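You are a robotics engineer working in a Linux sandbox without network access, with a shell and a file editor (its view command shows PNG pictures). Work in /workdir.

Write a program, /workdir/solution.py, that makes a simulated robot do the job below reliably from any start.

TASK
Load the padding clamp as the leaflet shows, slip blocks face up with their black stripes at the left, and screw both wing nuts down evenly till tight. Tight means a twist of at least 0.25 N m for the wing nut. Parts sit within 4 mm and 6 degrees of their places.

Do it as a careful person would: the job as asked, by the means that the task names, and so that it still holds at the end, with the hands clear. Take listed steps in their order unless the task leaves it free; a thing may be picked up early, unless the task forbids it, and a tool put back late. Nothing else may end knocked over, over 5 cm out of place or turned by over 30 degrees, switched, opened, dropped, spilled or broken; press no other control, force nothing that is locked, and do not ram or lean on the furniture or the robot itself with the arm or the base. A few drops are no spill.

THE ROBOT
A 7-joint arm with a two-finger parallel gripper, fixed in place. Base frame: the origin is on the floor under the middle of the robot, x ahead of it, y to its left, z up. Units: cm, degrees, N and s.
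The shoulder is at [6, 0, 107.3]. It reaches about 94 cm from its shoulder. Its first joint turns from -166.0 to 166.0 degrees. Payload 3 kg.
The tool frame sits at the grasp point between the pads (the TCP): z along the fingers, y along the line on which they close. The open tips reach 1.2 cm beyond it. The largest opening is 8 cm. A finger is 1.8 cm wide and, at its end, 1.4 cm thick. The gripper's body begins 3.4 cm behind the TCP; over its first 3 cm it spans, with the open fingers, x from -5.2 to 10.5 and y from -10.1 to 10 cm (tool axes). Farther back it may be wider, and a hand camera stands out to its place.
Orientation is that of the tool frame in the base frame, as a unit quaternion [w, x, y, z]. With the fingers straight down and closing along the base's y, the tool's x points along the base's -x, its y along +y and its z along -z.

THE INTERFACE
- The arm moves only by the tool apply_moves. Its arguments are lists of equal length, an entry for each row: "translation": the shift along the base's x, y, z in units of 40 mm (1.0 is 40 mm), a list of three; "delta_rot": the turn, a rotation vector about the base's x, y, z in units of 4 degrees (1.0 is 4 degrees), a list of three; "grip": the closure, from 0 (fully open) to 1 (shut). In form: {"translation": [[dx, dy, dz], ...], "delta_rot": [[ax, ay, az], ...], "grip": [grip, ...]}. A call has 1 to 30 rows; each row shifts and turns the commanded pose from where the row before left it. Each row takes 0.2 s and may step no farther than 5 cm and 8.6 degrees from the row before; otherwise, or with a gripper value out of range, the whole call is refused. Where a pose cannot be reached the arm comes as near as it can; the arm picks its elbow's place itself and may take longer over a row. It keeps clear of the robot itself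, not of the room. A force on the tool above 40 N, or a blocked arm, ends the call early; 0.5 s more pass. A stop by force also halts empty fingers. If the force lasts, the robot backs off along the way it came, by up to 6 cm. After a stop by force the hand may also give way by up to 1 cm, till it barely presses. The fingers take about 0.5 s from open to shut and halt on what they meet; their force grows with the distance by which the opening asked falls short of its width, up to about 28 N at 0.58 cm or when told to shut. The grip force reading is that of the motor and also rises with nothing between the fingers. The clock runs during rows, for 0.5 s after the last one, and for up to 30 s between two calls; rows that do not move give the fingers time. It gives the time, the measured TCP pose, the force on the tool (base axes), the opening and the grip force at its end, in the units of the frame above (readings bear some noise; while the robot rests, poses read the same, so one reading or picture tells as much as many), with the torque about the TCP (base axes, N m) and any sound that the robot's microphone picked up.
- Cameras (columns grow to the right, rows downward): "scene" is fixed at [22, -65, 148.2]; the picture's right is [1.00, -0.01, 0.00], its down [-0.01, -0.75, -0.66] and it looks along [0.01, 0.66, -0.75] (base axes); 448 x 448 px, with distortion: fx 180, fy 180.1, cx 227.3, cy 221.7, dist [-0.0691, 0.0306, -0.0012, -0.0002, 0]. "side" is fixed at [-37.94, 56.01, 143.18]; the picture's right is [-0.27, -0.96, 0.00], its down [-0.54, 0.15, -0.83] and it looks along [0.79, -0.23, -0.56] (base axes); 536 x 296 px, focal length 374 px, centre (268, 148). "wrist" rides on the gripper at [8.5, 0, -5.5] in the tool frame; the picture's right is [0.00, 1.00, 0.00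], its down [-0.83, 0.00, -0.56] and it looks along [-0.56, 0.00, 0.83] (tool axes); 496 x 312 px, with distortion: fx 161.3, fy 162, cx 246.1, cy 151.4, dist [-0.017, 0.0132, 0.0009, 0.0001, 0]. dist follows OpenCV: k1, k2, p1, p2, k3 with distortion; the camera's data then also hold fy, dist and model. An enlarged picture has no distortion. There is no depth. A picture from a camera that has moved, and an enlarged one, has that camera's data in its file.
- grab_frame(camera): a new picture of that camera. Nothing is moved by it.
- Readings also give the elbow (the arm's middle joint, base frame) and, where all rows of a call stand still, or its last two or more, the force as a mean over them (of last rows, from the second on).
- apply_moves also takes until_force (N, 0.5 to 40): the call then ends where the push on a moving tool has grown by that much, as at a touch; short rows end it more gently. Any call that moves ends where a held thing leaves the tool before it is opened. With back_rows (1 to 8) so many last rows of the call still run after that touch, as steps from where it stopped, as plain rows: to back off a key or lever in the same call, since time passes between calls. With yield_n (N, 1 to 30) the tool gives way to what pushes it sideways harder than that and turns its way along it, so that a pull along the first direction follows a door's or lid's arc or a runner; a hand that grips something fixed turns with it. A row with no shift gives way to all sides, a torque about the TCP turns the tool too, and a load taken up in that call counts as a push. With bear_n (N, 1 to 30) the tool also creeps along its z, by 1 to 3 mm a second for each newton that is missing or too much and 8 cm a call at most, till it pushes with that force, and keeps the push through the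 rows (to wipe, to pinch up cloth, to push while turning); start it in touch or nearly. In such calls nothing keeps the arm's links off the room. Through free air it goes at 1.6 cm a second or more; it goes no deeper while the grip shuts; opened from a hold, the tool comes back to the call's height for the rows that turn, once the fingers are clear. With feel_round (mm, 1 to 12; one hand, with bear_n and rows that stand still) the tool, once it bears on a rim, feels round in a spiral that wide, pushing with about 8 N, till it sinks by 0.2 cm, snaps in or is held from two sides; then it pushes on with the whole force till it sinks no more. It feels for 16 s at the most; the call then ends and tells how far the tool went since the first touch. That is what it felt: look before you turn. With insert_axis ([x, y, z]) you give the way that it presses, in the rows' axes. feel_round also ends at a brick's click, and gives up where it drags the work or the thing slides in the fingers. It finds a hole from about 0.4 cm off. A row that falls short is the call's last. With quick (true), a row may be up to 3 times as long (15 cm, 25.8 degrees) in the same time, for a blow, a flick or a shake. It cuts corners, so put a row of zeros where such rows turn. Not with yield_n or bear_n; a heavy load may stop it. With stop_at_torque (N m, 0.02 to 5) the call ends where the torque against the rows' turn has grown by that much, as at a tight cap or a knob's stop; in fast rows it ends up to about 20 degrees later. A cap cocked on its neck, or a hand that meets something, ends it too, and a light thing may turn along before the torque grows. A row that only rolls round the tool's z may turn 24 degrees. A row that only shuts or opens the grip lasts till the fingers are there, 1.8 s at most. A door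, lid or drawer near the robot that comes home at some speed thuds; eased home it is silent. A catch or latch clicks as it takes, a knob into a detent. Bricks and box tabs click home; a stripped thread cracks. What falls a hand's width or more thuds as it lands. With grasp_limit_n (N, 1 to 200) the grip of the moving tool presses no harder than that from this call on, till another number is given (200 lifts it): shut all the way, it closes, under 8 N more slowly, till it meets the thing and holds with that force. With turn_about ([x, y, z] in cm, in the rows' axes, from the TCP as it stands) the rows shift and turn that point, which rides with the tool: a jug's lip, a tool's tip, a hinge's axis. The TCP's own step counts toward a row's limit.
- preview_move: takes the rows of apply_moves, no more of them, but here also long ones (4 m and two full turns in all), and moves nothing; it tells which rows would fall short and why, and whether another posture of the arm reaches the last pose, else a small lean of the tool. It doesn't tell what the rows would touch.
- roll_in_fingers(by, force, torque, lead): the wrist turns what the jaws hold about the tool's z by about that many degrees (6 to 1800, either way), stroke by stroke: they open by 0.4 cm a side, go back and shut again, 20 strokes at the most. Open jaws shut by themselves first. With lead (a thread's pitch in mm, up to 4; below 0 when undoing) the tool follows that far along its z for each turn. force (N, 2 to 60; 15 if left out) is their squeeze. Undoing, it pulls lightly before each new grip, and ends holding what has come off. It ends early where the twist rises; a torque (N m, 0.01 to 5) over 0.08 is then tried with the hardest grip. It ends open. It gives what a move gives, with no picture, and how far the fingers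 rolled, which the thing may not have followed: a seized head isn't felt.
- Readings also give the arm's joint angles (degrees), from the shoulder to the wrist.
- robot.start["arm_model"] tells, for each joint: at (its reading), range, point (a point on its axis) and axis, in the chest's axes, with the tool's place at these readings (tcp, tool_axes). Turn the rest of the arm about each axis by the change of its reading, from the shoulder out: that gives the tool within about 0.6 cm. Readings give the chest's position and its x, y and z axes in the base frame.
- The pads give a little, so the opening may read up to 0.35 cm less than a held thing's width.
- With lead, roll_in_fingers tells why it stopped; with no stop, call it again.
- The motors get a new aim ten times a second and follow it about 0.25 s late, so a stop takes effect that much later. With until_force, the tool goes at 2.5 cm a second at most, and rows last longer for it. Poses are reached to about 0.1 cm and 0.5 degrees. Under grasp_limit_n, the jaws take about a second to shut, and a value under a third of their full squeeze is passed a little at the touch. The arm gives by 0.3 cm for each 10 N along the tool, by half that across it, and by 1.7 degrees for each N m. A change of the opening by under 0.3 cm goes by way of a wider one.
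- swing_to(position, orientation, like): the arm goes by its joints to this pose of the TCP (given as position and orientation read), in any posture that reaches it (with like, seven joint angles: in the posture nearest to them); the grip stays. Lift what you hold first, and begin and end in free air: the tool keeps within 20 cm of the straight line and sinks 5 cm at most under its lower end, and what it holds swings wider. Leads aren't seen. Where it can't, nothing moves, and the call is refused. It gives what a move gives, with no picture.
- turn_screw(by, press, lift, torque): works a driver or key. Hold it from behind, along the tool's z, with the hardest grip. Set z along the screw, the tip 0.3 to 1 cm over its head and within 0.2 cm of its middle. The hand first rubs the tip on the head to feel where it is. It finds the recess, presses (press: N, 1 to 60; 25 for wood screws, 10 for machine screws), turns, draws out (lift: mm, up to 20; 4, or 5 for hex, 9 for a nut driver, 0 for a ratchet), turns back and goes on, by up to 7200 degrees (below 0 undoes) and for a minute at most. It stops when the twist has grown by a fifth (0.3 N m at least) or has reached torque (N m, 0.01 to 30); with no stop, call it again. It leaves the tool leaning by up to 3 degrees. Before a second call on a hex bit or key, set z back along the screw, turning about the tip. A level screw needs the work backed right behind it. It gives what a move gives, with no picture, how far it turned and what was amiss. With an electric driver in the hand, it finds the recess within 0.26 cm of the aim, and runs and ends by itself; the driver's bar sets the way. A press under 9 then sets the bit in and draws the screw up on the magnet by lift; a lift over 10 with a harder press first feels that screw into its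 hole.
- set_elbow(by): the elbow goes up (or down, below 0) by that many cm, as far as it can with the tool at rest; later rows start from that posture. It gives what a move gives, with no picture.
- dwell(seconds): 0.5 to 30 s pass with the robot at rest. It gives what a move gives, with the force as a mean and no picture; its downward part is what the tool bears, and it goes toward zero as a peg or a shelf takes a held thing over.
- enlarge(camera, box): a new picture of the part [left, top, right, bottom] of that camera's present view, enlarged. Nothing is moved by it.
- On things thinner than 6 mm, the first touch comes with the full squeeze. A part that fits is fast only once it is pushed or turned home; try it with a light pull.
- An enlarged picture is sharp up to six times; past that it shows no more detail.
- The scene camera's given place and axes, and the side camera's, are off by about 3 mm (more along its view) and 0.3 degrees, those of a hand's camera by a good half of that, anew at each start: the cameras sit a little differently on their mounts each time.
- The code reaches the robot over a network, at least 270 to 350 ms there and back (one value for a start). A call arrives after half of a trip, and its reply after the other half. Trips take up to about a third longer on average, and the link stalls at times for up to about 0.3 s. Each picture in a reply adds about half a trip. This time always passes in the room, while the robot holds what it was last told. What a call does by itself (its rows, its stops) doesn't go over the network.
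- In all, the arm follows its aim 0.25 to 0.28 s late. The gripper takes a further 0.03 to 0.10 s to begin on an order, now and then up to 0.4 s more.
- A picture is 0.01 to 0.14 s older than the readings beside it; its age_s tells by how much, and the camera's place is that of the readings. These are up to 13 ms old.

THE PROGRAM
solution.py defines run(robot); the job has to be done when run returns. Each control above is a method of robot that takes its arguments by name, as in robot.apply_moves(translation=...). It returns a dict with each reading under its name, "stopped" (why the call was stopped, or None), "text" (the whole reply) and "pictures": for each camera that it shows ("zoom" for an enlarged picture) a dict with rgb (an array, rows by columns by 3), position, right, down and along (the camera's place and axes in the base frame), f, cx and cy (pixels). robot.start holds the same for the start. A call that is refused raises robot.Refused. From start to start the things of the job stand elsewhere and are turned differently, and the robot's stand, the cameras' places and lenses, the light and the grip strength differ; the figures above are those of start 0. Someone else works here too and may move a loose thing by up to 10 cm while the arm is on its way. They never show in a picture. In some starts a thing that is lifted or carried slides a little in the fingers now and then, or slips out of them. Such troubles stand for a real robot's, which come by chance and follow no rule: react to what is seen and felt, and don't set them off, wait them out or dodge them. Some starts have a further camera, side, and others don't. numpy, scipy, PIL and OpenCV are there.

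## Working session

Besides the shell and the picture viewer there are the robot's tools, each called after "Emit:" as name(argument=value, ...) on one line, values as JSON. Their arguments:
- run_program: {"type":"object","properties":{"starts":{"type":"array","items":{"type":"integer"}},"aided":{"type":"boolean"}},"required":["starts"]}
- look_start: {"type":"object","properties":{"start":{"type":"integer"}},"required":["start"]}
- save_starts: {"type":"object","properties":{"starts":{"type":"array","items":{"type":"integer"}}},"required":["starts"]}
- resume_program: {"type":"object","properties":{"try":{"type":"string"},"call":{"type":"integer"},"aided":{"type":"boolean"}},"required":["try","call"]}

Start 0 reads:
time_s: 0.0
position: [39.9, 9.67, 111.33]
orientation: [0.0, 0.0, 1.0, 0.0]
wrist_force: [0.3, -0.4, -0.9]
ft_torque: [0.01, 0.01, 0.0]
gripper_width: 8.01
finger_force: 0.0
joint angles: [14.7, -37.0, 1.1, 147.2, 0.7, 69.9, 15.3]
elbow: [-6.1, -3.06, 137.36]
chest position: [-0.01, 0.0, 107.29]
chest axes: [[1.0, 0.0, 0.0], [0.0, 1.0, 0.0], [0.0, 0.0, 1.0]]
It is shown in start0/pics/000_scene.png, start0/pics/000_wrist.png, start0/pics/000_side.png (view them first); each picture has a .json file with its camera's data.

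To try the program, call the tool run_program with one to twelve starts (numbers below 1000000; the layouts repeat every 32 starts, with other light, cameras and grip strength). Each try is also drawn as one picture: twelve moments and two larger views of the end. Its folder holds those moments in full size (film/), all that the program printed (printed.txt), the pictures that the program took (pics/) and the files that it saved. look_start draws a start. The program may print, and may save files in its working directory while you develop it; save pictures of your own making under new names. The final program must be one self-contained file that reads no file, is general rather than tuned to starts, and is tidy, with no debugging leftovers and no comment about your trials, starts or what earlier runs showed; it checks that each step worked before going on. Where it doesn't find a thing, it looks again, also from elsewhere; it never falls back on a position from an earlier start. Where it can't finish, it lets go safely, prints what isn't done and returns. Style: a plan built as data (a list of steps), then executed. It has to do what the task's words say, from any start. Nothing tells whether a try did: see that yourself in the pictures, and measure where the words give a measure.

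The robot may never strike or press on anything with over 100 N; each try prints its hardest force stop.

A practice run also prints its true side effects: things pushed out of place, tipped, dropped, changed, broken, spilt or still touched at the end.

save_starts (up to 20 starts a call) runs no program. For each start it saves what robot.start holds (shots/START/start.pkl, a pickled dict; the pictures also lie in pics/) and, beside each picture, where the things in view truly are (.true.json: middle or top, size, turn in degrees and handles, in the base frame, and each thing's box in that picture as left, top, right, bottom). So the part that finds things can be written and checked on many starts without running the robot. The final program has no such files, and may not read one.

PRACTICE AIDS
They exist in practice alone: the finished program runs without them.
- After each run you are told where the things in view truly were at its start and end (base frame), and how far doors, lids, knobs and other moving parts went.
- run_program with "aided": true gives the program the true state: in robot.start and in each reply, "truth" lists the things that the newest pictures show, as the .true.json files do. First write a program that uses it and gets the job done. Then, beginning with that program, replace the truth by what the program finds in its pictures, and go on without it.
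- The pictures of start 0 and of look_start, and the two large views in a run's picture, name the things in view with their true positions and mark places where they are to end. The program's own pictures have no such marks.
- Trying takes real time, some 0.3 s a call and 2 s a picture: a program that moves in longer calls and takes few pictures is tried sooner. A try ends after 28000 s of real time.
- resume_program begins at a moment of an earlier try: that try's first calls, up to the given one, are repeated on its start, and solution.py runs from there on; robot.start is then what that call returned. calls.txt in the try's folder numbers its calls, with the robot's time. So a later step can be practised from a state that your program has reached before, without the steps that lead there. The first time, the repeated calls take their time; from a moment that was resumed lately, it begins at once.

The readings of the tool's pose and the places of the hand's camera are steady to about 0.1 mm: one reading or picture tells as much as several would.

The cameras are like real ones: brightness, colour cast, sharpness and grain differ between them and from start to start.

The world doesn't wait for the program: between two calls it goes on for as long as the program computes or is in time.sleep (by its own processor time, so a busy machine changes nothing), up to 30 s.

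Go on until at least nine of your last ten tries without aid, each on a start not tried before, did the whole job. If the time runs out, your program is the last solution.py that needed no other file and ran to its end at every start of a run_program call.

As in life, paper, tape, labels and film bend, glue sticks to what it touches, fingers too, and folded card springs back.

```bash
cd /workdir; ls -laR . | head -50; for f in start0/pics/*.json; do echo $f; cat $f; echo; done; nproc; free -g
```

```text
.:
total 16
drwxr-xr-x  4 agent agent 4096 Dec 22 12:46 .
drwxr-xr-x 22 root  root  4096 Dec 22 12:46 ..
drwxr-xr-x  2 agent agent 4096 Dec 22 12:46 pics
drwxr-xr-x  3 agent agent 4096 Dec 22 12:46 start0

./pics:
total 8
drwxr-xr-x 2 agent agent 4096 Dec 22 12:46 .
drwxr-xr-x 4 agent agent 4096 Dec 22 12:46 ..

./start0:
total 12
drwxr-xr-x 3 agent agent 4096 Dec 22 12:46 .
drwxr-xr-x 4 agent agent 4096 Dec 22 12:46 ..
drwxr-xr-x 2 agent agent 4096 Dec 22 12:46 pics

./start0/pics:
total 804
drwxr-xr-x 2 agent agent   4096 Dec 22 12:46 .
drwxr-xr-x 3 agent agent   4096 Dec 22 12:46 ..
-rw-r--r-- 1 agent agent    274 Jan  1  1970 000_scene.json
-rw-r--r-- 1 agent agent 283097 Jan  1  1970 000_scene.png
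-rw-r--r-- 1 agent agent    198 Jan  1  1970 000_side.json
-rw-r--r-- 1 agent agent 279424 Jan  1  1970 000_side.png
-rw-r--r-- 1 agent agent    268 Jan  1  1970 000_wrist.json
-rw-r--r-- 1 agent agent 230762 Jan  1  1970 000_wrist.png
start0/pics/000_scene.json
{"position": [22.0, -65.0, 148.2], "right": [0.9999, -0.0144, 0.0], "down": [-0.0108, -0.7523, -0.6587], "along": [0.0095, 0.6587, -0.7524], "f": 180.0, "cx": 227.3, "cy": 221.7, "fy": 180.1, "dist": [-0.0691, 0.0306, -0.0012, -0.0002, 0], "model": "radial", "age_s": 0.102}
start0/pics/000_side.json
{"position": [-37.94, 56.01, 143.18], "right": [-0.2734, -0.9619, 0.0], "down": [-0.5427, 0.1543, -0.8256], "along": [0.7941, -0.2257, -0.5642], "f": 373.7, "cx": 268.0, "cy": 148.0, "age_s": 0.114}
start0/pics/000_wrist.json
{"position": [31.42, 9.74, 116.8], "right": [0.0009, 1.0, 0.0008], "down": [0.8267, -0.0012, 0.5626], "along": [0.5626, 0.0001, -0.8267], "f": 161.3, "cx": 246.1, "cy": 151.4, "fy": 162.0, "dist": [-0.017, 0.0132, 0.0009, 0.0001, 0], "model": "radial", "age_s": 0.103}
2
               total        used        free      shared  buff/cache   available
Mem:               3           0           3           0           0           3
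Swap:              0           0           0
```

View /workdir/start0/pics/000_scene.png

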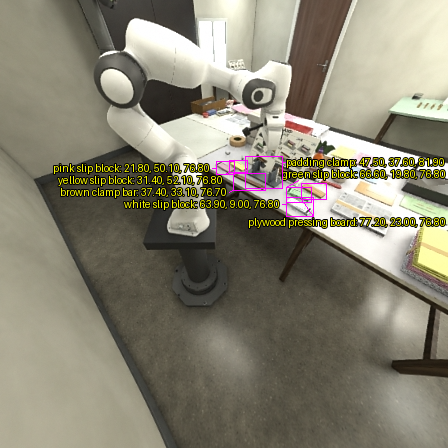

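View /workdir/start0/pics/000_wrist.png

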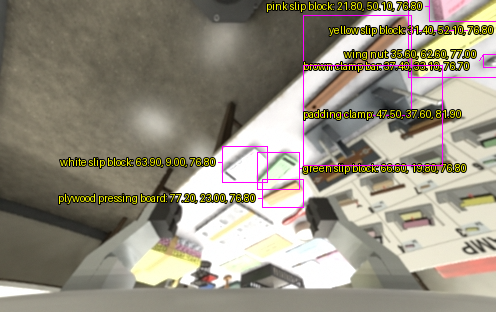

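View /workdir/start0/pics/000_side.png

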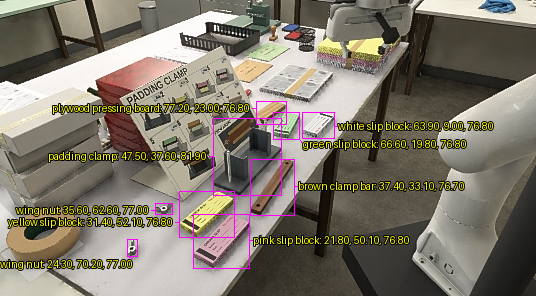

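Emit:
save_starts(starts=[0,1,2,3,4,5,6,7,8,9,10,11,12,13,14,15])

```text
shots/0: start.pkl, pics/000_scene.true.json, pics/000_wrist.true.json, pics/000_side.true.json
shots/1: start.pkl, pics/000_scene.true.json, pics/000_wrist.true.json, pics/000_side.true.json
shots/2: start.pkl, pics/000_scene.true.json, pics/000_wrist.true.json, pics/000_side.true.json
shots/3: start.pkl, pics/000_scene.true.json, pics/000_wrist.true.json, pics/000_side.true.json
shots/4: start.pkl, pics/000_scene.true.json, pics/000_wrist.true.json, pics/000_side.true.json
shots/5: start.pkl, pics/000_scene.true.json, pics/000_wrist.true.json, pics/000_side.true.json
shots/6: start.pkl, pics/000_scene.true.json, pics/000_wrist.true.json, pics/000_side.true.json
shots/7: start.pkl, pics/000_scene.true.json, pics/000_wrist.true.json, pics/000_side.true.json
shots/8: start.pkl, pics/000_scene.true.json, pics/000_wrist.true.json, pics/000_side.true.json
shots/9: start.pkl, pics/000_scene.true.json, pics/000_wrist.true.json, pics/000_side.true.json
shots/10: start.pkl, pics/000_scene.true.json, pics/000_wrist.true.json, pics/000_side.true.json
shots/11: start.pkl, pics/000_scene.true.json, pics/000_wrist.true.json, pics/000_side.true.json
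shots/12: start.pkl, pics/000_scene.true.json, pics/000_wrist.true.json, pics/000_side.true.json
shots/13: start.pkl, pics/000_scene.true.json, pics/000_wrist.true.json, pics/000_side.true.json
shots/14: start.pkl, pics/000_scene.true.json, pics/000_wrist.true.json, pics/000_side.true.json
shots/15: start.pkl, pics/000_scene.true.json, pics/000_wrist.true.json, pics/000_side.true.json
```

Emit:
look_start(start=1)

```text
time_s: 0.0
position: [44.03, 18.63, 103.83]
orientation: [0.0, 0.0, 1.0, 0.0]
wrist_force: [0.2, 0.0, 0.4]
ft_torque: [0.02, 0.0, -0.02]
gripper_width: 8.02
finger_force: 0.0
joint angles: [26.0, -19.2, 0.1, 144.3, 0.0, 54.9, 26.1]
elbow: [3.81, -1.27, 139.92]
chest position: [-0.01, -0.01, 107.29]
chest axes: [[1.0, 0.0, 0.0], [0.0, 1.0, 0.0], [0.0, 0.0, 1.0]]
pictures: runs/002_start1/pics/000_scene.png, runs/002_start1/pics/000_wrist.png, runs/002_start1/pics/000_side.png
```

```bash
cd /workdir; ls shots/0/pics; for c in scene wrist side; do cat shots/0/pics/000_$c.true.json; echo; echo; done; python3 -c "
import pickle
d=pickle.load(open('shots/0/start.pkl','rb'))
for k,v in d.items():
    if k=='pictures':
        for c,p in v.items(): print(c,{a:(b if a!='rgb' else b.shape) for a,b in p.items()})
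    else: print(k,v)
"; python3 -c "import cv2,scipy,numpy,PIL;print(cv2.__version__,scipy.__version__,numpy.__version__,PIL.__version__)"; pip list 2>/dev/null; python3 --version
```

```text
000_scene.json
000_scene.png
000_scene.true.json
000_side.json
000_side.png
000_side.true.json
000_wrist.json
000_wrist.png
000_wrist.true.json
{"time_s": 0.0, "things": [{"name": "yellow slip block", "centre": [31.4, 52.1, 76.8], "size": [14.0, 5.4, 1.6], "yaw": -50.0, "tilt": 0, "foot_top_z": [76.0, 77.6], "box": [229, 160, 247, 172]}, {"name": "pink slip block", "centre": [21.8, 50.1, 76.8], "size": [14.0, 5.4, 1.6], "yaw": -47.0, "tilt": 0, "foot_top_z": [76.0, 77.6], "box": [216, 161, 234, 174]}, {"name": "white slip block", "centre": [63.9, 9.0, 76.8], "size": [14.0, 5.4, 1.6], "yaw": 132.0, "tilt": 0, "foot_top_z": [76.0, 77.6], "box": [286, 197, 313, 216]}, {"name": "green slip block", "centre": [66.6, 19.8, 76.8], "size": [14.0, 5.4, 1.6], "yaw": -34.0, "tilt": 0, "foot_top_z": [76.0, 77.6], "box": [286, 187, 311, 202]}, {"name": "plywood pressing board", "centre": [77.2, 23.0, 76.8], "size": [14.0, 5.4, 1.6], "yaw": -52.0, "tilt": 0, "foot_top_z": [76.0, 77.6], "box": [301, 183, 326, 199]}, {"name": "brown clamp bar", "centre": [37.4, 33.1, 76.7], "size": [23.2, 2.8, 1.4], "yaw": -40.0, "tilt": 0, "foot_top_z": [76.0, 77.4], "box": [233, 173, 265, 190]}, {"name": "wing nut", "centre": [35.6, 62.6, 77.0], "size": [4.2, 1.8, 2.1], "yaw": 99.0, "tilt": 0, "foot_top_z": [76.0, 78.1]}, {"name": "wing nut", "centre": [24.3, 70.2, 77.0], "size": [4.2, 1.8, 2.1], "yaw": 168.0, "tilt": 0, "foot_top_z": [76.0, 78.1]}, {"name": "padding clamp", "centre": [47.5, 37.6, 81.9], "size": [24.0, 9.0, 11.8], "yaw": -45.0, "tilt": 0, "foot_top_z": [76.0, 87.8], "box": [245, 156, 282, 188]}]}

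{"time_s": 0.0, "things": [{"name": "yellow slip block", "centre": [31.4, 52.1, 76.8], "size": [14.0, 5.4, 1.6], "yaw": -50.0, "tilt": 0, "foot_top_z": [76.0, 77.6], "box": [408, -19, 527, 77]}, {"name": "pink slip block", "centre": [21.8, 50.1, 76.8], "size": [14.0, 5.4, 1.6], "yaw": -47.0, "tilt": 0, "foot_top_z": [76.0, 77.6], "box": [429, -22, 502, 21]}, {"name": "white slip block", "centre": [63.9, 9.0, 76.8], "size": [14.0, 5.4, 1.6], "yaw": 132.0, "tilt": 0, "foot_top_z": [76.0, 77.6], "box": [222, 146, 267, 182]}, {"name": "green slip block", "centre": [66.6, 19.8, 76.8], "size": [14.0, 5.4, 1.6], "yaw": -34.0, "tilt": 0, "foot_top_z": [76.0, 77.6], "box": [257, 152, 299, 189]}, {"name": "plywood pressing board", "centre": [77.2, 23.0, 76.8], "size": [14.0, 5.4, 1.6], "yaw": -52.0, "tilt": 0, "foot_top_z": [76.0, 77.6], "box": [262, 179, 303, 207]}, {"name": "brown clamp bar", "centre": [37.4, 33.1, 76.7], "size": [23.2, 2.8, 1.4], "yaw": -40.0, "tilt": 0, "foot_top_z": [76.0, 77.4], "box": [303, 15, 411, 115]}, {"name": "wing nut", "centre": [35.6, 62.6, 77.0], "size": [4.2, 1.8, 2.1], "yaw": 99.0, "tilt": 0, "foot_top_z": [76.0, 78.1], "box": [483, 54, 517, 67]}, {"name": "wing nut", "centre": [24.3, 70.2, 77.0], "size": [4.2, 1.8, 2.1], "yaw": 168.0, "tilt": 0, "foot_top_z": [76.0, 78.1]}, {"name": "padding clamp", "centre": [47.5, 37.6, 81.9], "size": [24.0, 9.0, 11.8], "yaw": -45.0, "tilt": 0, "foot_top_z": [76.0, 87.8], "box": [303, 65, 442, 165]}]}

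{"time_s": 0.0, "things": [{"name": "yellow slip block", "centre": [31.4, 52.1, 76.8], "size": [14.0, 5.4, 1.6], "yaw": -50.0, "tilt": 0, "foot_top_z": [76.0, 77.6], "box": [179, 191, 234, 237]}, {"name": "pink slip block", "centre": [21.8, 50.1, 76.8], "size": [14.0, 5.4, 1.6], "yaw": -47.0, "tilt": 0, "foot_top_z": [76.0, 77.6], "box": [193, 214, 249, 268]}, {"name": "white slip block", "centre": [63.9, 9.0, 76.8], "size": [14.0, 5.4, 1.6], "yaw": 132.0, "tilt": 0, "foot_top_z": [76.0, 77.6], "box": [302, 112, 334, 138]}, {"name": "green slip block", "centre": [66.6, 19.8, 76.8], "size": [14.0, 5.4, 1.6], "yaw": -34.0, "tilt": 0, "foot_top_z": [76.0, 77.6], "box": [273, 112, 299, 139]}, {"name": "plywood pressing board", "centre": [77.2, 23.0, 76.8], "size": [14.0, 5.4, 1.6], "yaw": -52.0, "tilt": 0, "foot_top_z": [76.0, 77.6], "box": [256, 101, 286, 124]}, {"name": "brown clamp bar", "centre": [37.4, 33.1, 76.7], "size": [23.2, 2.8, 1.4], "yaw": -40.0, "tilt": 0, "foot_top_z": [76.0, 77.4], "box": [250, 159, 294, 215]}, {"name": "wing nut", "centre": [35.6, 62.6, 77.0], "size": [4.2, 1.8, 2.1], "yaw": 99.0, "tilt": 0, "foot_top_z": [76.0, 78.1], "box": [155, 203, 172, 214]}, {"name": "wing nut", "centre": [24.3, 70.2, 77.0], "size": [4.2, 1.8, 2.1], "yaw": 168.0, "tilt": 0, "foot_top_z": [76.0, 78.1], "box": [127, 239, 137, 256]}, {"name": "padding clamp", "centre": [47.5, 37.6, 81.9], "size": [24.0, 9.0, 11.8], "yaw": -45.0, "tilt": 0, "foot_top_z": [76.0, 87.8], "box": [213, 118, 281, 195]}]}

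stopped None
text time_s: 0.0
position: [39.9, 9.67, 111.33]
orientation: [0.0, 0.0, 1.0, 0.0]
wrist_force: [0.3, -0.4, -0.9]
ft_torque: [0.01, 0.01, 0.0]
gripper_width: 8.01
finger_force: 0.0
joint angles: [14.7, -37.0, 1.1, 147.2, 0.7, 69.9, 15.3]
elbow: [-6.1, -3.06, 137.36]
chest position: [-0.01, 0.0, 107.29]
chest axes: [[1.0, 0.0, 0.0], [0.0, 1.0, 0.0], [0.0, 0.0, 1.0]]
time_s 0.0
position [39.9, 9.67, 111.33]
orientation [0.0, 0.0, 1.0, 0.0]
wrist_force [0.3, -0.4, -0.9]
ft_torque [0.01, 0.01, 0.0]
gripper_width 8.01
finger_force 0.0
joint angles [14.7, -37.0, 1.1, 147.2, 0.7, 69.9, 15.3]
elbow [-6.1, -3.06, 137.36]
chest position [-0.01, 0.0, 107.29]
chest axes [[1.0, 0.0, 0.0], [0.0, 1.0, 0.0], [0.0, 0.0, 1.0]]
scene {'position': array([ 22. , -65. , 148.2]), 'right': array([ 0.9999, -0.0144,  0.    ]), 'down': array([-0.0108, -0.7523, -0.6587]), 'along': array([ 0.0095,  0.6587, -0.7524]), 'f': 180.0, 'cx': 227.3, 'cy': 221.7, 'fy': 180.1, 'dist': array([-0.0691,  0.0306, -0.0012, -0.0002,  0.    ]), 'model': 'radial', 'age_s': 0.102, 'rgb': (448, 448, 3)}
wrist {'position': array([ 31.42,   9.74, 116.8 ]), 'right': array([9.e-04, 1.e+00, 8.e-04]), 'down': array([ 0.8267, -0.0012,  0.5626]), 'along': array([ 5.626e-01,  1.000e-04, -8.267e-01]), 'f': 161.3, 'cx': 246.1, 'cy': 151.4, 'fy': 162.0, 'dist': array([-0.017 ,  0.0132,  0.0009,  0.0001,  0.    ]), 'model': 'radial', 'age_s': 0.103, 'rgb': (312, 496, 3)}
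side {'position': array([-37.94,  56.01, 143.18]), 'right': array([-0.2734, -0.9619,  0.    ]), 'down': array([-0.5427,  0.1543, -0.8256]), 'along': array([ 0.7941, -0.2257, -0.5642]), 'f': 373.7, 'cx': 268.0, 'cy': 148.0, 'age_s': 0.114, 'rgb': (296, 536, 3)}
arm_model {'at': [14.71, -37.03, 1.06, 147.16, 0.68, 69.87, 15.32], 'range': [[-164.0, 164.0], [-99.0, 99.0], [-164.0, 164.0], [6.0, 174.0], [-164.0, 164.0], [-33.0, 179.0], [-209.0, 119.0]], 'point': [[6.0, 0.0, 0.0], [6.0, 0.0, 0.0], [-12.41, -4.83, 25.23], [-6.08, -3.01, 30.19], [31.41, 7.36, 24.72], [31.41, 7.36, 24.72], [39.89, 9.69, 14.02]], 'axis': [[0.0, 0.0, 1.0], [-0.2539, 0.9672, 0.0], [-0.5825, -0.1529, 0.7983], [-0.2682, 0.9633, -0.0112], [0.9055, 0.2481, -0.3442], [-0.2643, 0.9644, 0.0], [0.0, 0.0, -1.0]], 'slides': [False, False, False, False, False, False, False], 'tcp': [39.89, 9.69, 4.02], 'tool_axes': [[-1.0, -0.0001, 0.0], [-0.0001, 1.0, 0.0], [0.0, 0.0, -1.0]]}
4.12.0 1.16.1 2.3.5 12.3.0
Python 3.13.15
```

View /workdir/runs/002_start1/pics/000_side.png

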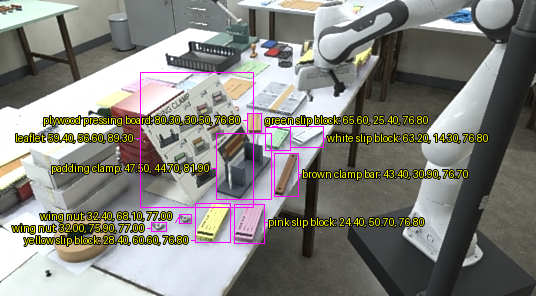

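View /workdir/runs/002_start1/pics/000_scene.png

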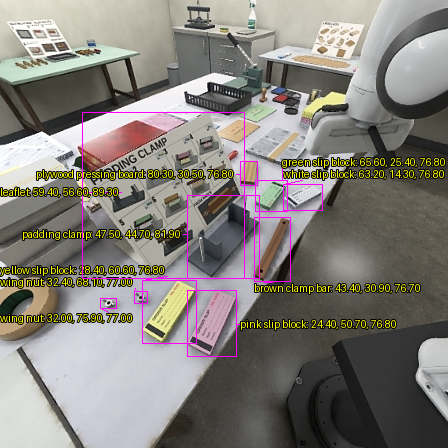

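Emit:
save_starts(starts=[16,17,18,19,20,21,22,23,24,25,26,27,28,29,30,31])

```text
shots/16: start.pkl, pics/000_scene.true.json, pics/000_wrist.true.json, pics/000_side.true.json
shots/17: start.pkl, pics/000_scene.true.json, pics/000_wrist.true.json, pics/000_side.true.json
shots/18: start.pkl, pics/000_scene.true.json, pics/000_wrist.true.json, pics/000_side.true.json
shots/19: start.pkl, pics/000_scene.true.json, pics/000_wrist.true.json, pics/000_side.true.json
shots/20: start.pkl, pics/000_scene.true.json, pics/000_wrist.true.json, pics/000_side.true.json
shots/21: start.pkl, pics/000_scene.true.json, pics/000_wrist.true.json, pics/000_side.true.json
shots/22: start.pkl, pics/000_scene.true.json, pics/000_wrist.true.json, pics/000_side.true.json
shots/23: start.pkl, pics/000_scene.true.json, pics/000_wrist.true.json, pics/000_side.true.json
shots/24: start.pkl, pics/000_scene.true.json, pics/000_wrist.true.json, pics/000_side.true.json
shots/25: start.pkl, pics/000_scene.true.json, pics/000_wrist.true.json, pics/000_side.true.json
shots/26: start.pkl, pics/000_scene.true.json, pics/000_wrist.true.json, pics/000_side.true.json
shots/27: start.pkl, pics/000_scene.true.json, pics/000_wrist.true.json, pics/000_side.true.json
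shots/28: start.pkl, pics/000_scene.true.json, pics/000_wrist.true.json, pics/000_side.true.json
shots/29: start.pkl, pics/000_scene.true.json, pics/000_wrist.true.json, pics/000_side.true.json
shots/30: start.pkl, pics/000_scene.true.json, pics/000_wrist.true.json, pics/000_side.true.json
shots/31: start.pkl, pics/000_scene.true.json, pics/000_wrist.true.json, pics/000_side.true.json
```

```bash
cd /workdir; mkdir -p dev; cat > dev/common.py <<'E'
import json,pickle,glob,numpy as np
def truth(s):
    T={}
    for f in sorted(glob.glob(f'/workdir/shots/{s}/pics/*.true.json')):
        for t in json.load(open(f))['things']:
            T[(t['name'],tuple(t['centre']))]=t
    return list(T.values())
def start(s): return pickle.load(open(f'/workdir/shots/{s}/start.pkl','rb'))
E
cat > dev/tab.py <<'E'
from common import *
for s in range(32):
    T=truth(s); d=start(s)
    c=[t for t in T if t['name']=='padding clamp']
    print('---',s,'tcp',d['position'],d['orientation'],'chest',d['chest position'],list(d['pictures']),'scene',d['pictures']['scene']['position'],d['pictures']['scene']['f'],d['pictures']['scene']['rgb'].shape,'wrist f',d['pictures']['wrist']['f'],d['pictures']['wrist']['rgb'].shape)
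    if not c: print('no clamp');continue
    c=c[0]; a=np.radians(c['yaw']);R=np.array([[np.cos(a),np.sin(a)],[-np.sin(a),np.cos(a)]])
    print('  clamp',c['centre'],c['yaw'],c['size'],c['foot_top_z'])
    for t in T:
        if t is c: continue
        print('   ',t['name'][:14].ljust(14),t['centre'],np.round(R@(np.array(t['centre'][:2])-c['centre'][:2]),1),(t['yaw']-c['yaw']+180)%360-180,t['size'],t['tilt'], 'r=%.0f'%np.hypot(t['centre'][0]-6,t['centre'][1]))
E
cd dev; python3 tab.py > tab.txt; head -130 tab.txt
```

```text
--- 0 tcp [39.9, 9.67, 111.33] [0.0, 0.0, 1.0, 0.0] chest [-0.01, 0.0, 107.29] ['scene', 'wrist', 'side'] scene [ 22.  -65.  148.2] 180.0 (448, 448, 3) wrist f 161.3 (312, 496, 3)
  clamp [47.5, 37.6, 81.9] -45.0 [24.0, 9.0, 11.8] [76.0, 87.8]
    yellow slip bl [31.4, 52.1, 76.8] [-21.6  -1.1] -5.0 [14.0, 5.4, 1.6] 0 r=58
    pink slip bloc [21.8, 50.1, 76.8] [-27.   -9.3] -2.0 [14.0, 5.4, 1.6] 0 r=53
    white slip blo [63.9, 9.0, 76.8] [31.8 -8.6] 177.0 [14.0, 5.4, 1.6] 0 r=59
    green slip blo [66.6, 19.8, 76.8] [26.1  0.9] 11.0 [14.0, 5.4, 1.6] 0 r=64
    plywood pressi [77.2, 23.0, 76.8] [31.3 10.7] -7.0 [14.0, 5.4, 1.6] 0 r=75
    brown clamp ba [37.4, 33.1, 76.7] [ -4.  -10.3] 5.0 [23.2, 2.8, 1.4] 0 r=46
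    wing nut       [35.6, 62.6, 77.0] [-26.1   9.3] 144.0 [4.2, 1.8, 2.1] 0 r=69
    wing nut       [24.3, 70.2, 77.0] [-39.5   6.6] -147.0 [4.2, 1.8, 2.1] 0 r=73
--- 1 tcp [44.03, 18.63, 103.83] [0.0, 0.0, 1.0, 0.0] chest [-0.01, -0.01, 107.29] ['scene', 'wrist', 'side'] scene [  5.   50.  132.2] 230.3 (448, 448, 3) wrist f 161.3 (312, 496, 3)
  clamp [47.5, 44.7, 81.9] -45.0 [24.0, 9.0, 11.8] [76.0, 87.8]
    yellow slip bl [28.4, 60.6, 76.8] [-24.7  -2.3] 10.0 [14.0, 5.4, 1.6] 0 r=65
    pink slip bloc [24.4, 50.7, 76.8] [-20.6 -12.1] 12.0 [14.0, 5.4, 1.6] 0 r=54
    white slip blo [63.2, 14.3, 76.8] [ 32.6 -10.4] -20.0 [14.0, 5.4, 1.6] 0 r=59
    green slip blo [65.6, 25.4, 76.8] [26.4 -0.8] -177.0 [14.0, 5.4, 1.6] 0 r=65
    plywood pressi [80.3, 30.5, 76.8] [33.2 13.2] 28.0 [14.0, 5.4, 1.6] 0 r=80
    brown clamp ba [43.4, 30.9, 76.7] [  6.9 -12.7] -170.0 [23.2, 2.8, 1.4] 0 r=49
    wing nut       [32.4, 68.1, 77.0] [-27.2   5.9] 91.0 [4.2, 1.8, 2.1] 0 r=73
    wing nut       [32.0, 75.9, 77.0] [-33.   11.1] 105.0 [4.2, 1.8, 2.1] 0 r=80
    leaflet        [59.4, 56.6, 89.3] [ 0.  16.8] 0.0 [42.0, 19.3, 26.5] 0 r=78
--- 2 tcp [30.38, 37.86, 101.09] [0.0, 0.0, 1.0, 0.0] chest [0.01, -0.01, 107.3] ['scene', 'wrist', 'side'] scene [ 40.  -50.  132.2] 235.8 (448, 448, 3) wrist f 161.3 (312, 496, 3)
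  clamp [51.1, 34.1, 81.9] -45.0 [24.0, 9.0, 11.8] [76.0, 87.8]
    yellow slip bl [33.7, 46.9, 76.8] [-21.4  -3.3] 23.0 [14.0, 5.4, 1.6] 0 r=54
    pink slip bloc [21.4, 43.3, 76.8] [-27.5 -14.5] -180.0 [14.0, 5.4, 1.6] 0 r=46
    white slip blo [62.8, 7.5, 76.8] [ 27.1 -10.5] 167.0 [14.0, 5.4, 1.6] 0 r=57
    green slip blo [68.0, 17.1, 76.8] [24.  -0.1] -14.0 [14.0, 5.4, 1.6] 0 r=64
    plywood pressi [77.6, 20.7, 76.8] [28.2  9.3] 4.0 [14.0, 5.4, 1.6] 0 r=75
    brown clamp ba [46.2, 25.0, 76.7] [ 3.  -9.9] -8.0 [23.2, 2.8, 1.4] 0 r=47
    wing nut       [26.1, 61.3, 77.0] [-36.9   1.6] 69.0 [4.2, 1.8, 2.1] 0 r=65
    wing nut       [25.6, 69.2, 77.0] [-42.9   6.8] 132.0 [4.2, 1.8, 2.1] 0 r=72
    leaflet        [60.4, 47.7, 89.3] [-3.  16.2] 0.0 [42.0, 19.3, 26.5] 0 r=72
--- 3 tcp [39.31, 28.43, 102.36] [0.0, 0.0, 1.0, 0.0] chest [-0.01, 0.0, 107.3] ['scene', 'wrist', 'side'] scene [  5.   50.  148.2] 190.7 (448, 448, 3) wrist f 161.3 (312, 496, 3)
  clamp [33.4, 44.7, 81.9] -45.0 [24.0, 9.0, 11.8] [76.0, 87.8]
    yellow slip bl [18.2, 59.2, 76.8] [-21.   -0.5] -1.0 [14.0, 5.4, 1.6] 0 r=60
    pink slip bloc [6.3, 56.1, 76.8] [-27.2 -11.1] -34.0 [14.0, 5.4, 1.6] 0 r=56
    white slip blo [41.8, 19.0, 76.8] [ 24.1 -12.2] 167.0 [14.0, 5.4, 1.6] 0 r=41
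    green slip blo [47.1, 27.8, 76.8] [21.6 -2.3] 179.0 [14.0, 5.4, 1.6] 0 r=50
    plywood pressi [65.9, 27.2, 76.8] [35.4 10.6] -120.0 [14.0, 5.4, 1.6] 0 r=66
    brown clamp ba [22.6, 39.4, 76.7] [ -3.9 -11.4] 9.0 [23.2, 2.8, 1.4] 0 r=43
    wing nut       [26.4, 73.0, 77.0] [-25.   15.1] 104.0 [4.2, 1.8, 2.1] 0 r=76
    wing nut       [21.0, 76.0, 77.0] [-30.9  13.4] 96.0 [4.2, 1.8, 2.1] 0 r=77
    leaflet        [45.3, 56.6, 89.3] [ 0.  16.8] 0.0 [42.0, 19.3, 26.5] 0 r=69
    paste brush    [73.5, 39.6, 76.8] [32.  24.7] -172.0 [22.0, 5.1, 1.7] 0 r=78
--- 4 tcp [38.56, 29.43, 111.24] [0.0, 0.0, 1.0, 0.0] chest [-0.01, -0.01, 107.31] ['scene', 'wrist', 'side'] scene [ 40.   65.  148.2] 210.8 (448, 448, 3) wrist f 161.3 (312, 496, 3)
  clamp [47.5, 30.5, 81.9] -45.0 [24.0, 9.0, 11.8] [76.0, 87.8]
    yellow slip bl [29.9, 48.6, 76.8] [-25.2   0.4] 7.0 [14.0, 5.4, 1.6] 0 r=54
    pink slip bloc [23.8, 38.8, 76.8] [-22.6 -10.9] -31.0 [14.0, 5.4, 1.6] 0 r=43
    white slip blo [58.3, 3.7, 76.8] [ 26.6 -11.3] 3.0 [14.0, 5.4, 1.6] 0 r=52
    green slip blo [66.4, 10.3, 76.8] [27.6 -0.9] 20.0 [14.0, 5.4, 1.6] 0 r=61
    plywood pressi [79.4, 14.4, 76.8] [33.9 11.2] 173.0 [14.0, 5.4, 1.6] 0 r=75
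    brown clamp ba [40.5, 23.4, 76.7] [  0.1 -10. ] -9.0 [23.2, 2.8, 1.4] 0 r=42
    wing nut       [36.8, 59.5, 77.0] [-28.1  12.9] -155.0 [4.2, 1.8, 2.1] 0 r=67
    wing nut       [16.3, 55.1, 77.0] [-39.5  -4.7] -33.0 [4.2, 1.8, 2.1] 0 r=56
    leaflet        [59.4, 42.5, 89.3] [-0.1 16.9] 0.0 [42.0, 19.3, 26.5] 0 r=68
    red wrapped bo [70.3, 56.7, 98.1] [-2.4 34.6] -180.0 [21.0, 15.0, 3.4] 0 r=86
--- 5 tcp [36.58, 31.85, 110.37] [0.0, 0.0, 1.0, 0.0] chest [0.01, -0.02, 107.31] ['scene', 'wrist', 'side'] scene [ 40.  -50.  148.2] 183.3 (448, 448, 3) wrist f 161.3 (312, 496, 3)
  clamp [51.1, 41.2, 81.9] -45.0 [24.0, 9.0, 11.8] [76.0, 87.8]
    yellow slip bl [35.4, 56.9, 76.8] [-22.2  -0. ] -2.0 [14.0, 5.4, 1.6] 0 r=64
    pink slip bloc [24.4, 55.0, 76.8] [-28.6  -9.1] 163.0 [14.0, 5.4, 1.6] 0 r=58
    white slip blo [63.1, 17.0, 76.8] [25.6 -8.6] -7.0 [14.0, 5.4, 1.6] 0 r=60
    green slip blo [70.9, 21.3, 76.8] [28.1 -0.1] -5.0 [14.0, 5.4, 1.6] 0 r=68
    plywood pressi [81.5, 24.5, 76.8] [33.3  9.7] -175.0 [14.0, 5.4, 1.6] 0 r=79
    brown clamp ba [47.0, 31.7, 76.7] [ 3.8 -9.6] -4.0 [23.2, 2.8, 1.4] 0 r=52
    wing nut       [37.0, 66.2, 77.0] [-27.6   7.7] 11.0 [4.2, 1.8, 2.1] 0 r=73
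    wing nut       [32.4, 76.2, 77.0] [-38.   11.5] 120.0 [4.2, 1.8, 2.1] 0 r=81
    leaflet        [63.0, 53.1, 89.3] [ 0.  16.8] 0.0 [42.0, 19.3, 26.5] 0 r=78
--- 6 tcp [49.6, -5.69, 109.85] [0.0, 0.0, 1.0, 0.0] chest [-0.0, -0.02, 107.3] ['scene', 'wrist', 'side'] scene [ 22.  -65.  148.2] 224.5 (448, 448, 3) wrist f 161.3 (312, 496, 3)
no clamp
--- 7 tcp [40.23, 12.24, 101.88] [0.0, 0.0, 1.0, 0.0] chest [-0.01, 0.01, 107.31] ['scene', 'wrist', 'side'] scene [  5.   50.  132.2] 218.7 (448, 448, 3) wrist f 161.3 (312, 496, 3)
  clamp [44.0, 41.2, 81.9] -45.0 [24.0, 9.0, 11.8] [76.0, 87.8]
    yellow slip bl [30.4, 57.3, 76.8] [-21.    1.8] -2.0 [14.0, 5.4, 1.6] 0 r=62
    pink slip bloc [22.2, 53.8, 76.8] [-24.3  -6.5] 1.0 [14.0, 5.4, 1.6] 0 r=56
    white slip blo [53.8, 16.4, 76.8] [ 24.5 -10.6] 6.0 [14.0, 5.4, 1.6] 0 r=51
    green slip blo [67.8, 21.1, 76.8] [31.   2.6] 33.0 [14.0, 5.4, 1.6] 0 r=65
    plywood pressi [78.7, 26.6, 76.8] [34.9 14.2] 10.0 [14.0, 5.4, 1.6] 0 r=77
    brown clamp ba [28.7, 38.4, 76.7] [ -8.8 -12.8] 2.0 [23.2, 2.8, 1.4] 0 r=45
    wing nut       [36.2, 72.3, 77.0] [-27.5  16.5] -45.0 [4.2, 1.8, 2.1] 0 r=78
    wing nut       [24.6, 71.0, 77.0] [-34.8   7.4] -5.0 [4.2, 1.8, 2.1] 0 r=73
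--- 8 tcp [51.58, -3.54, 107.93] [0.0, 0.0, 1.0, 0.0] chest [-0.0, 0.0, 107.31] ['scene', 'wrist', 'side'] scene [  5.   65.  148.2] 190.4 (448, 448, 3) wrist f 161.3 (312, 496, 3)
no clamp
--- 9 tcp [11.32, 46.83, 102.44] [0.0, 0.0, 1.0, 0.0] chest [-0.02, 0.02, 107.29] ['scene', 'wrist', 'side'] scene [ 40.   65.  148.2] 213.1 (448, 448, 3) wrist f 161.3 (312, 496, 3)
  clamp [33.4, 37.6, 81.9] -45.0 [24.0, 9.0, 11.8] [76.0, 87.8]
    yellow slip bl [18.0, 55.4, 76.8] [-23.5   1.7] 4.0 [14.0, 5.4, 1.6] 0 r=57
    pink slip bloc [8.6, 50.8, 76.8] [-26.9  -8.2] -157.0 [14.0, 5.4, 1.6] 0 r=51
    white slip blo [42.8, 14.5, 76.8] [23.  -9.7] -3.0 [14.0, 5.4, 1.6] 0 r=40
    green slip blo [50.1, 21.3, 76.8] [23.3  0.3] -5.0 [14.0, 5.4, 1.6] 0 r=49
    plywood pressi [66.0, 19.5, 76.8] [35.9 10.3] -95.0 [14.0, 5.4, 1.6] 0 r=63
    brown clamp ba [27.4, 30.0, 76.7] [ 1.1 -9.6] 2.0 [23.2, 2.8, 1.4] 0 r=37
    wing nut       [25.1, 69.5, 77.0] [-28.4  16.7] 144.0 [4.2, 1.8, 2.1] 0 r=72
    wing nut       [5.1, 63.1, 77.0] [-38.  -2.] -96.0 [4.2, 1.8, 2.1] 0 r=63
    leaflet        [45.3, 49.5, 89.3] [ 0.  16.8] 0.0 [42.0, 19.3, 26.5] 0 r=63
--- 10 tcp [48.08, 7.26, 101.34] [0.0, 0.0, 1.0, 0.0] chest [0.0, 0.0, 107.32] ['scene', 'wrist', 'side'] scene [ 22.  -50.  132.2] 181.7 (448, 448, 3) wrist f 161.3 (312, 496, 3)
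  clamp [47.5, 37.6, 81.9] -45.0 [24.0, 9.0, 11.8] [76.0, 87.8]
    yellow slip bl [28.5, 55.4, 76.8] [-26.   -0.8] 7.0 [14.0, 5.4, 1.6] 0 r=60
    pink slip bloc [24.1, 46.1, 76.8] [-22.6 -10.5] 15.0 [14.0, 5.4, 1.6] 0 r=50
    white slip blo [59.5, 13.8, 76.8] [25.3 -8.3] 7.0 [14.0, 5.4, 1.6] 0 r=55
    green slip blo [64.7, 22.0, 76.8] [23.2  1.1] 3.0 [14.0, 5.4, 1.6] 0 r=63
    plywood pressi [83.5, 24.4, 76.8] [34.8 16.1] -180.0 [14.0, 5.4, 1.6] 0 r=81
    brown clamp ba [42.9, 29.7, 76.7] [ 2.3 -8.8] -4.0 [23.2, 2.8, 1.4] 0 r=47
    wing nut       [29.3, 66.7, 77.0] [-33.4   7.7] -8.0 [4.2, 1.8, 2.1] 0 r=71
    wing nut       [18.1, 64.8, 77.0] [-40.   -1.6] 80.0 [4.2, 1.8, 2.1] 0 r=66
--- 11 tcp [47.81, -8.31, 101.82] [0.0, 0.0, 1.0, 0.0] chest [-0.01, -0.01, 107.3] ['scene', 'wrist', 'side'] scene [ 22.03  64.93 132.1 ] 172.3 (448, 448, 3) wrist f 161.3 (312, 496, 3)
no clamp
--- 12 tcp [50.17, 2.98, 108.25] [0.0, 0.0, 1.0, 0.0] chest [0.0, -0.0, 107.3] ['scene', 'wrist', 'side'] scene [ 22.  -50.  132.2] 197.4 (448, 448, 3) wrist f 161.3 (312, 496, 3)
no clamp
--- 13 tcp [21.13, 48.79, 100.83] [0.0, 0.0, 1.0, 0.0] chest [0.01, -0.0, 107.31] ['scene', 'wrist', 'side'] scene [ 40.  -50.  132.1] 247.4 (448, 448, 3) wrist f 161.3 (312, 496, 3)
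  clamp [44.0, 41.2, 81.9] -45.0 [24.0, 9.0, 11.8] [76.0, 87.8]
    yellow slip bl [25.6, 57.4, 76.8] [-24.5  -1.6] -12.0 [14.0, 5.4, 1.6] 0 r=61
    pink slip bloc [9.1, 59.1, 76.8] [-37.3 -12. ] -178.0 [14.0, 5.4, 1.6] 0 r=59
    white slip blo [52.9, 18.3, 76.8] [22.5 -9.9] 9.0 [14.0, 5.4, 1.6] 0 r=50
    green slip blo [63.0, 23.2, 76.8] [26.2  0.7] 0.0 [14.0, 5.4, 1.6] 0 r=62
    plywood pressi [78.3, 28.2, 76.8] [33.4 15.1] 7.0 [14.0, 5.4, 1.6] 0 r=78
    brown clamp ba [36.1, 32.5, 76.7] [  0.6 -11.7] 1.0 [23.2, 2.8, 1.4] 0 r=44
    wing nut       [32.9, 71.6, 77.0] [-29.3  13.6] -82.0 [4.2, 1.8, 2.1] 0 r=76
    wing nut       [12.6, 69.7, 77.0] [-42.4  -2.1] -166.0 [4.2, 1.8, 2.1] 0 r=70
    leaflet        [55.9, 53.1, 89.3] [ 0.  16.8] 0.0 [42.0, 19.3, 26.5] 0 r=73
--- 14 tcp [30.4, 37.81, 110.59] [0.0, 0.0, 1.0, 0.0] chest [-0.0, 0.0, 107.31] ['scene', 'wrist', 'side'] scene [ 40.   65.  148.2] 201.6 (448, 448, 3) wrist f 161.3 (312, 496, 3)
  clamp [47.5, 30.5, 81.9] -45.0 [24.0, 9.0, 11.8] [76.0, 87.8]
    yellow slip bl [31.6, 45.8, 76.8] [-22.1  -0.4] -18.0 [14.0, 5.4, 1.6] 0 r=52
    pink slip bloc [18.9, 44.7, 76.8] [-30.3 -10.2] 5.0 [14.0, 5.4, 1.6] 0 r=47
    white slip blo [59.5, 3.8, 76.8] [ 27.4 -10.4] -3.0 [14.0, 5.4, 1.6] 0 r=54
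    green slip blo [66.1, 8.5, 76.8] [28.7 -2.4] 4.0 [14.0, 5.4, 1.6] 0 r=61
    plywood pressi [77.8, 16.4, 76.8] [31.4 11.5] 113.0 [14.0, 5.4, 1.6] 0 r=74
    brown clamp ba [43.2, 19.8, 76.7] [  4.5 -10.6] 17.0 [23.2, 2.8, 1.4] 0 r=42
    wing nut       [35.0, 60.1, 77.0] [-29.8  12.1] 139.0 [4.2, 1.8, 2.1] 0 r=67
    wing nut       [27.7, 62.3, 77.0] [-36.5   8.5] -159.0 [4.2, 1.8, 2.1] 0 r=66
    leaflet        [58.7, 42.6, 89.3] [-0.6 16.5] 1.0 [42.0, 19.3, 26.5] 0 r=68
--- 15 tcp [38.54, 29.46, 104.6] [0.0, 0.0, 1.0, 0.0] chest [-0.01, -0.0, 107.29] ['scene', 'wrist', 'side'] scene [ 22.  -50.  148.2] 182.4 (448, 448, 3) wrist f 161.3 (312, 496, 3)
  clamp [36.9, 41.2, 81.9] -45.0 [24.0, 9.0, 11.8] [76.0, 87.8]
```

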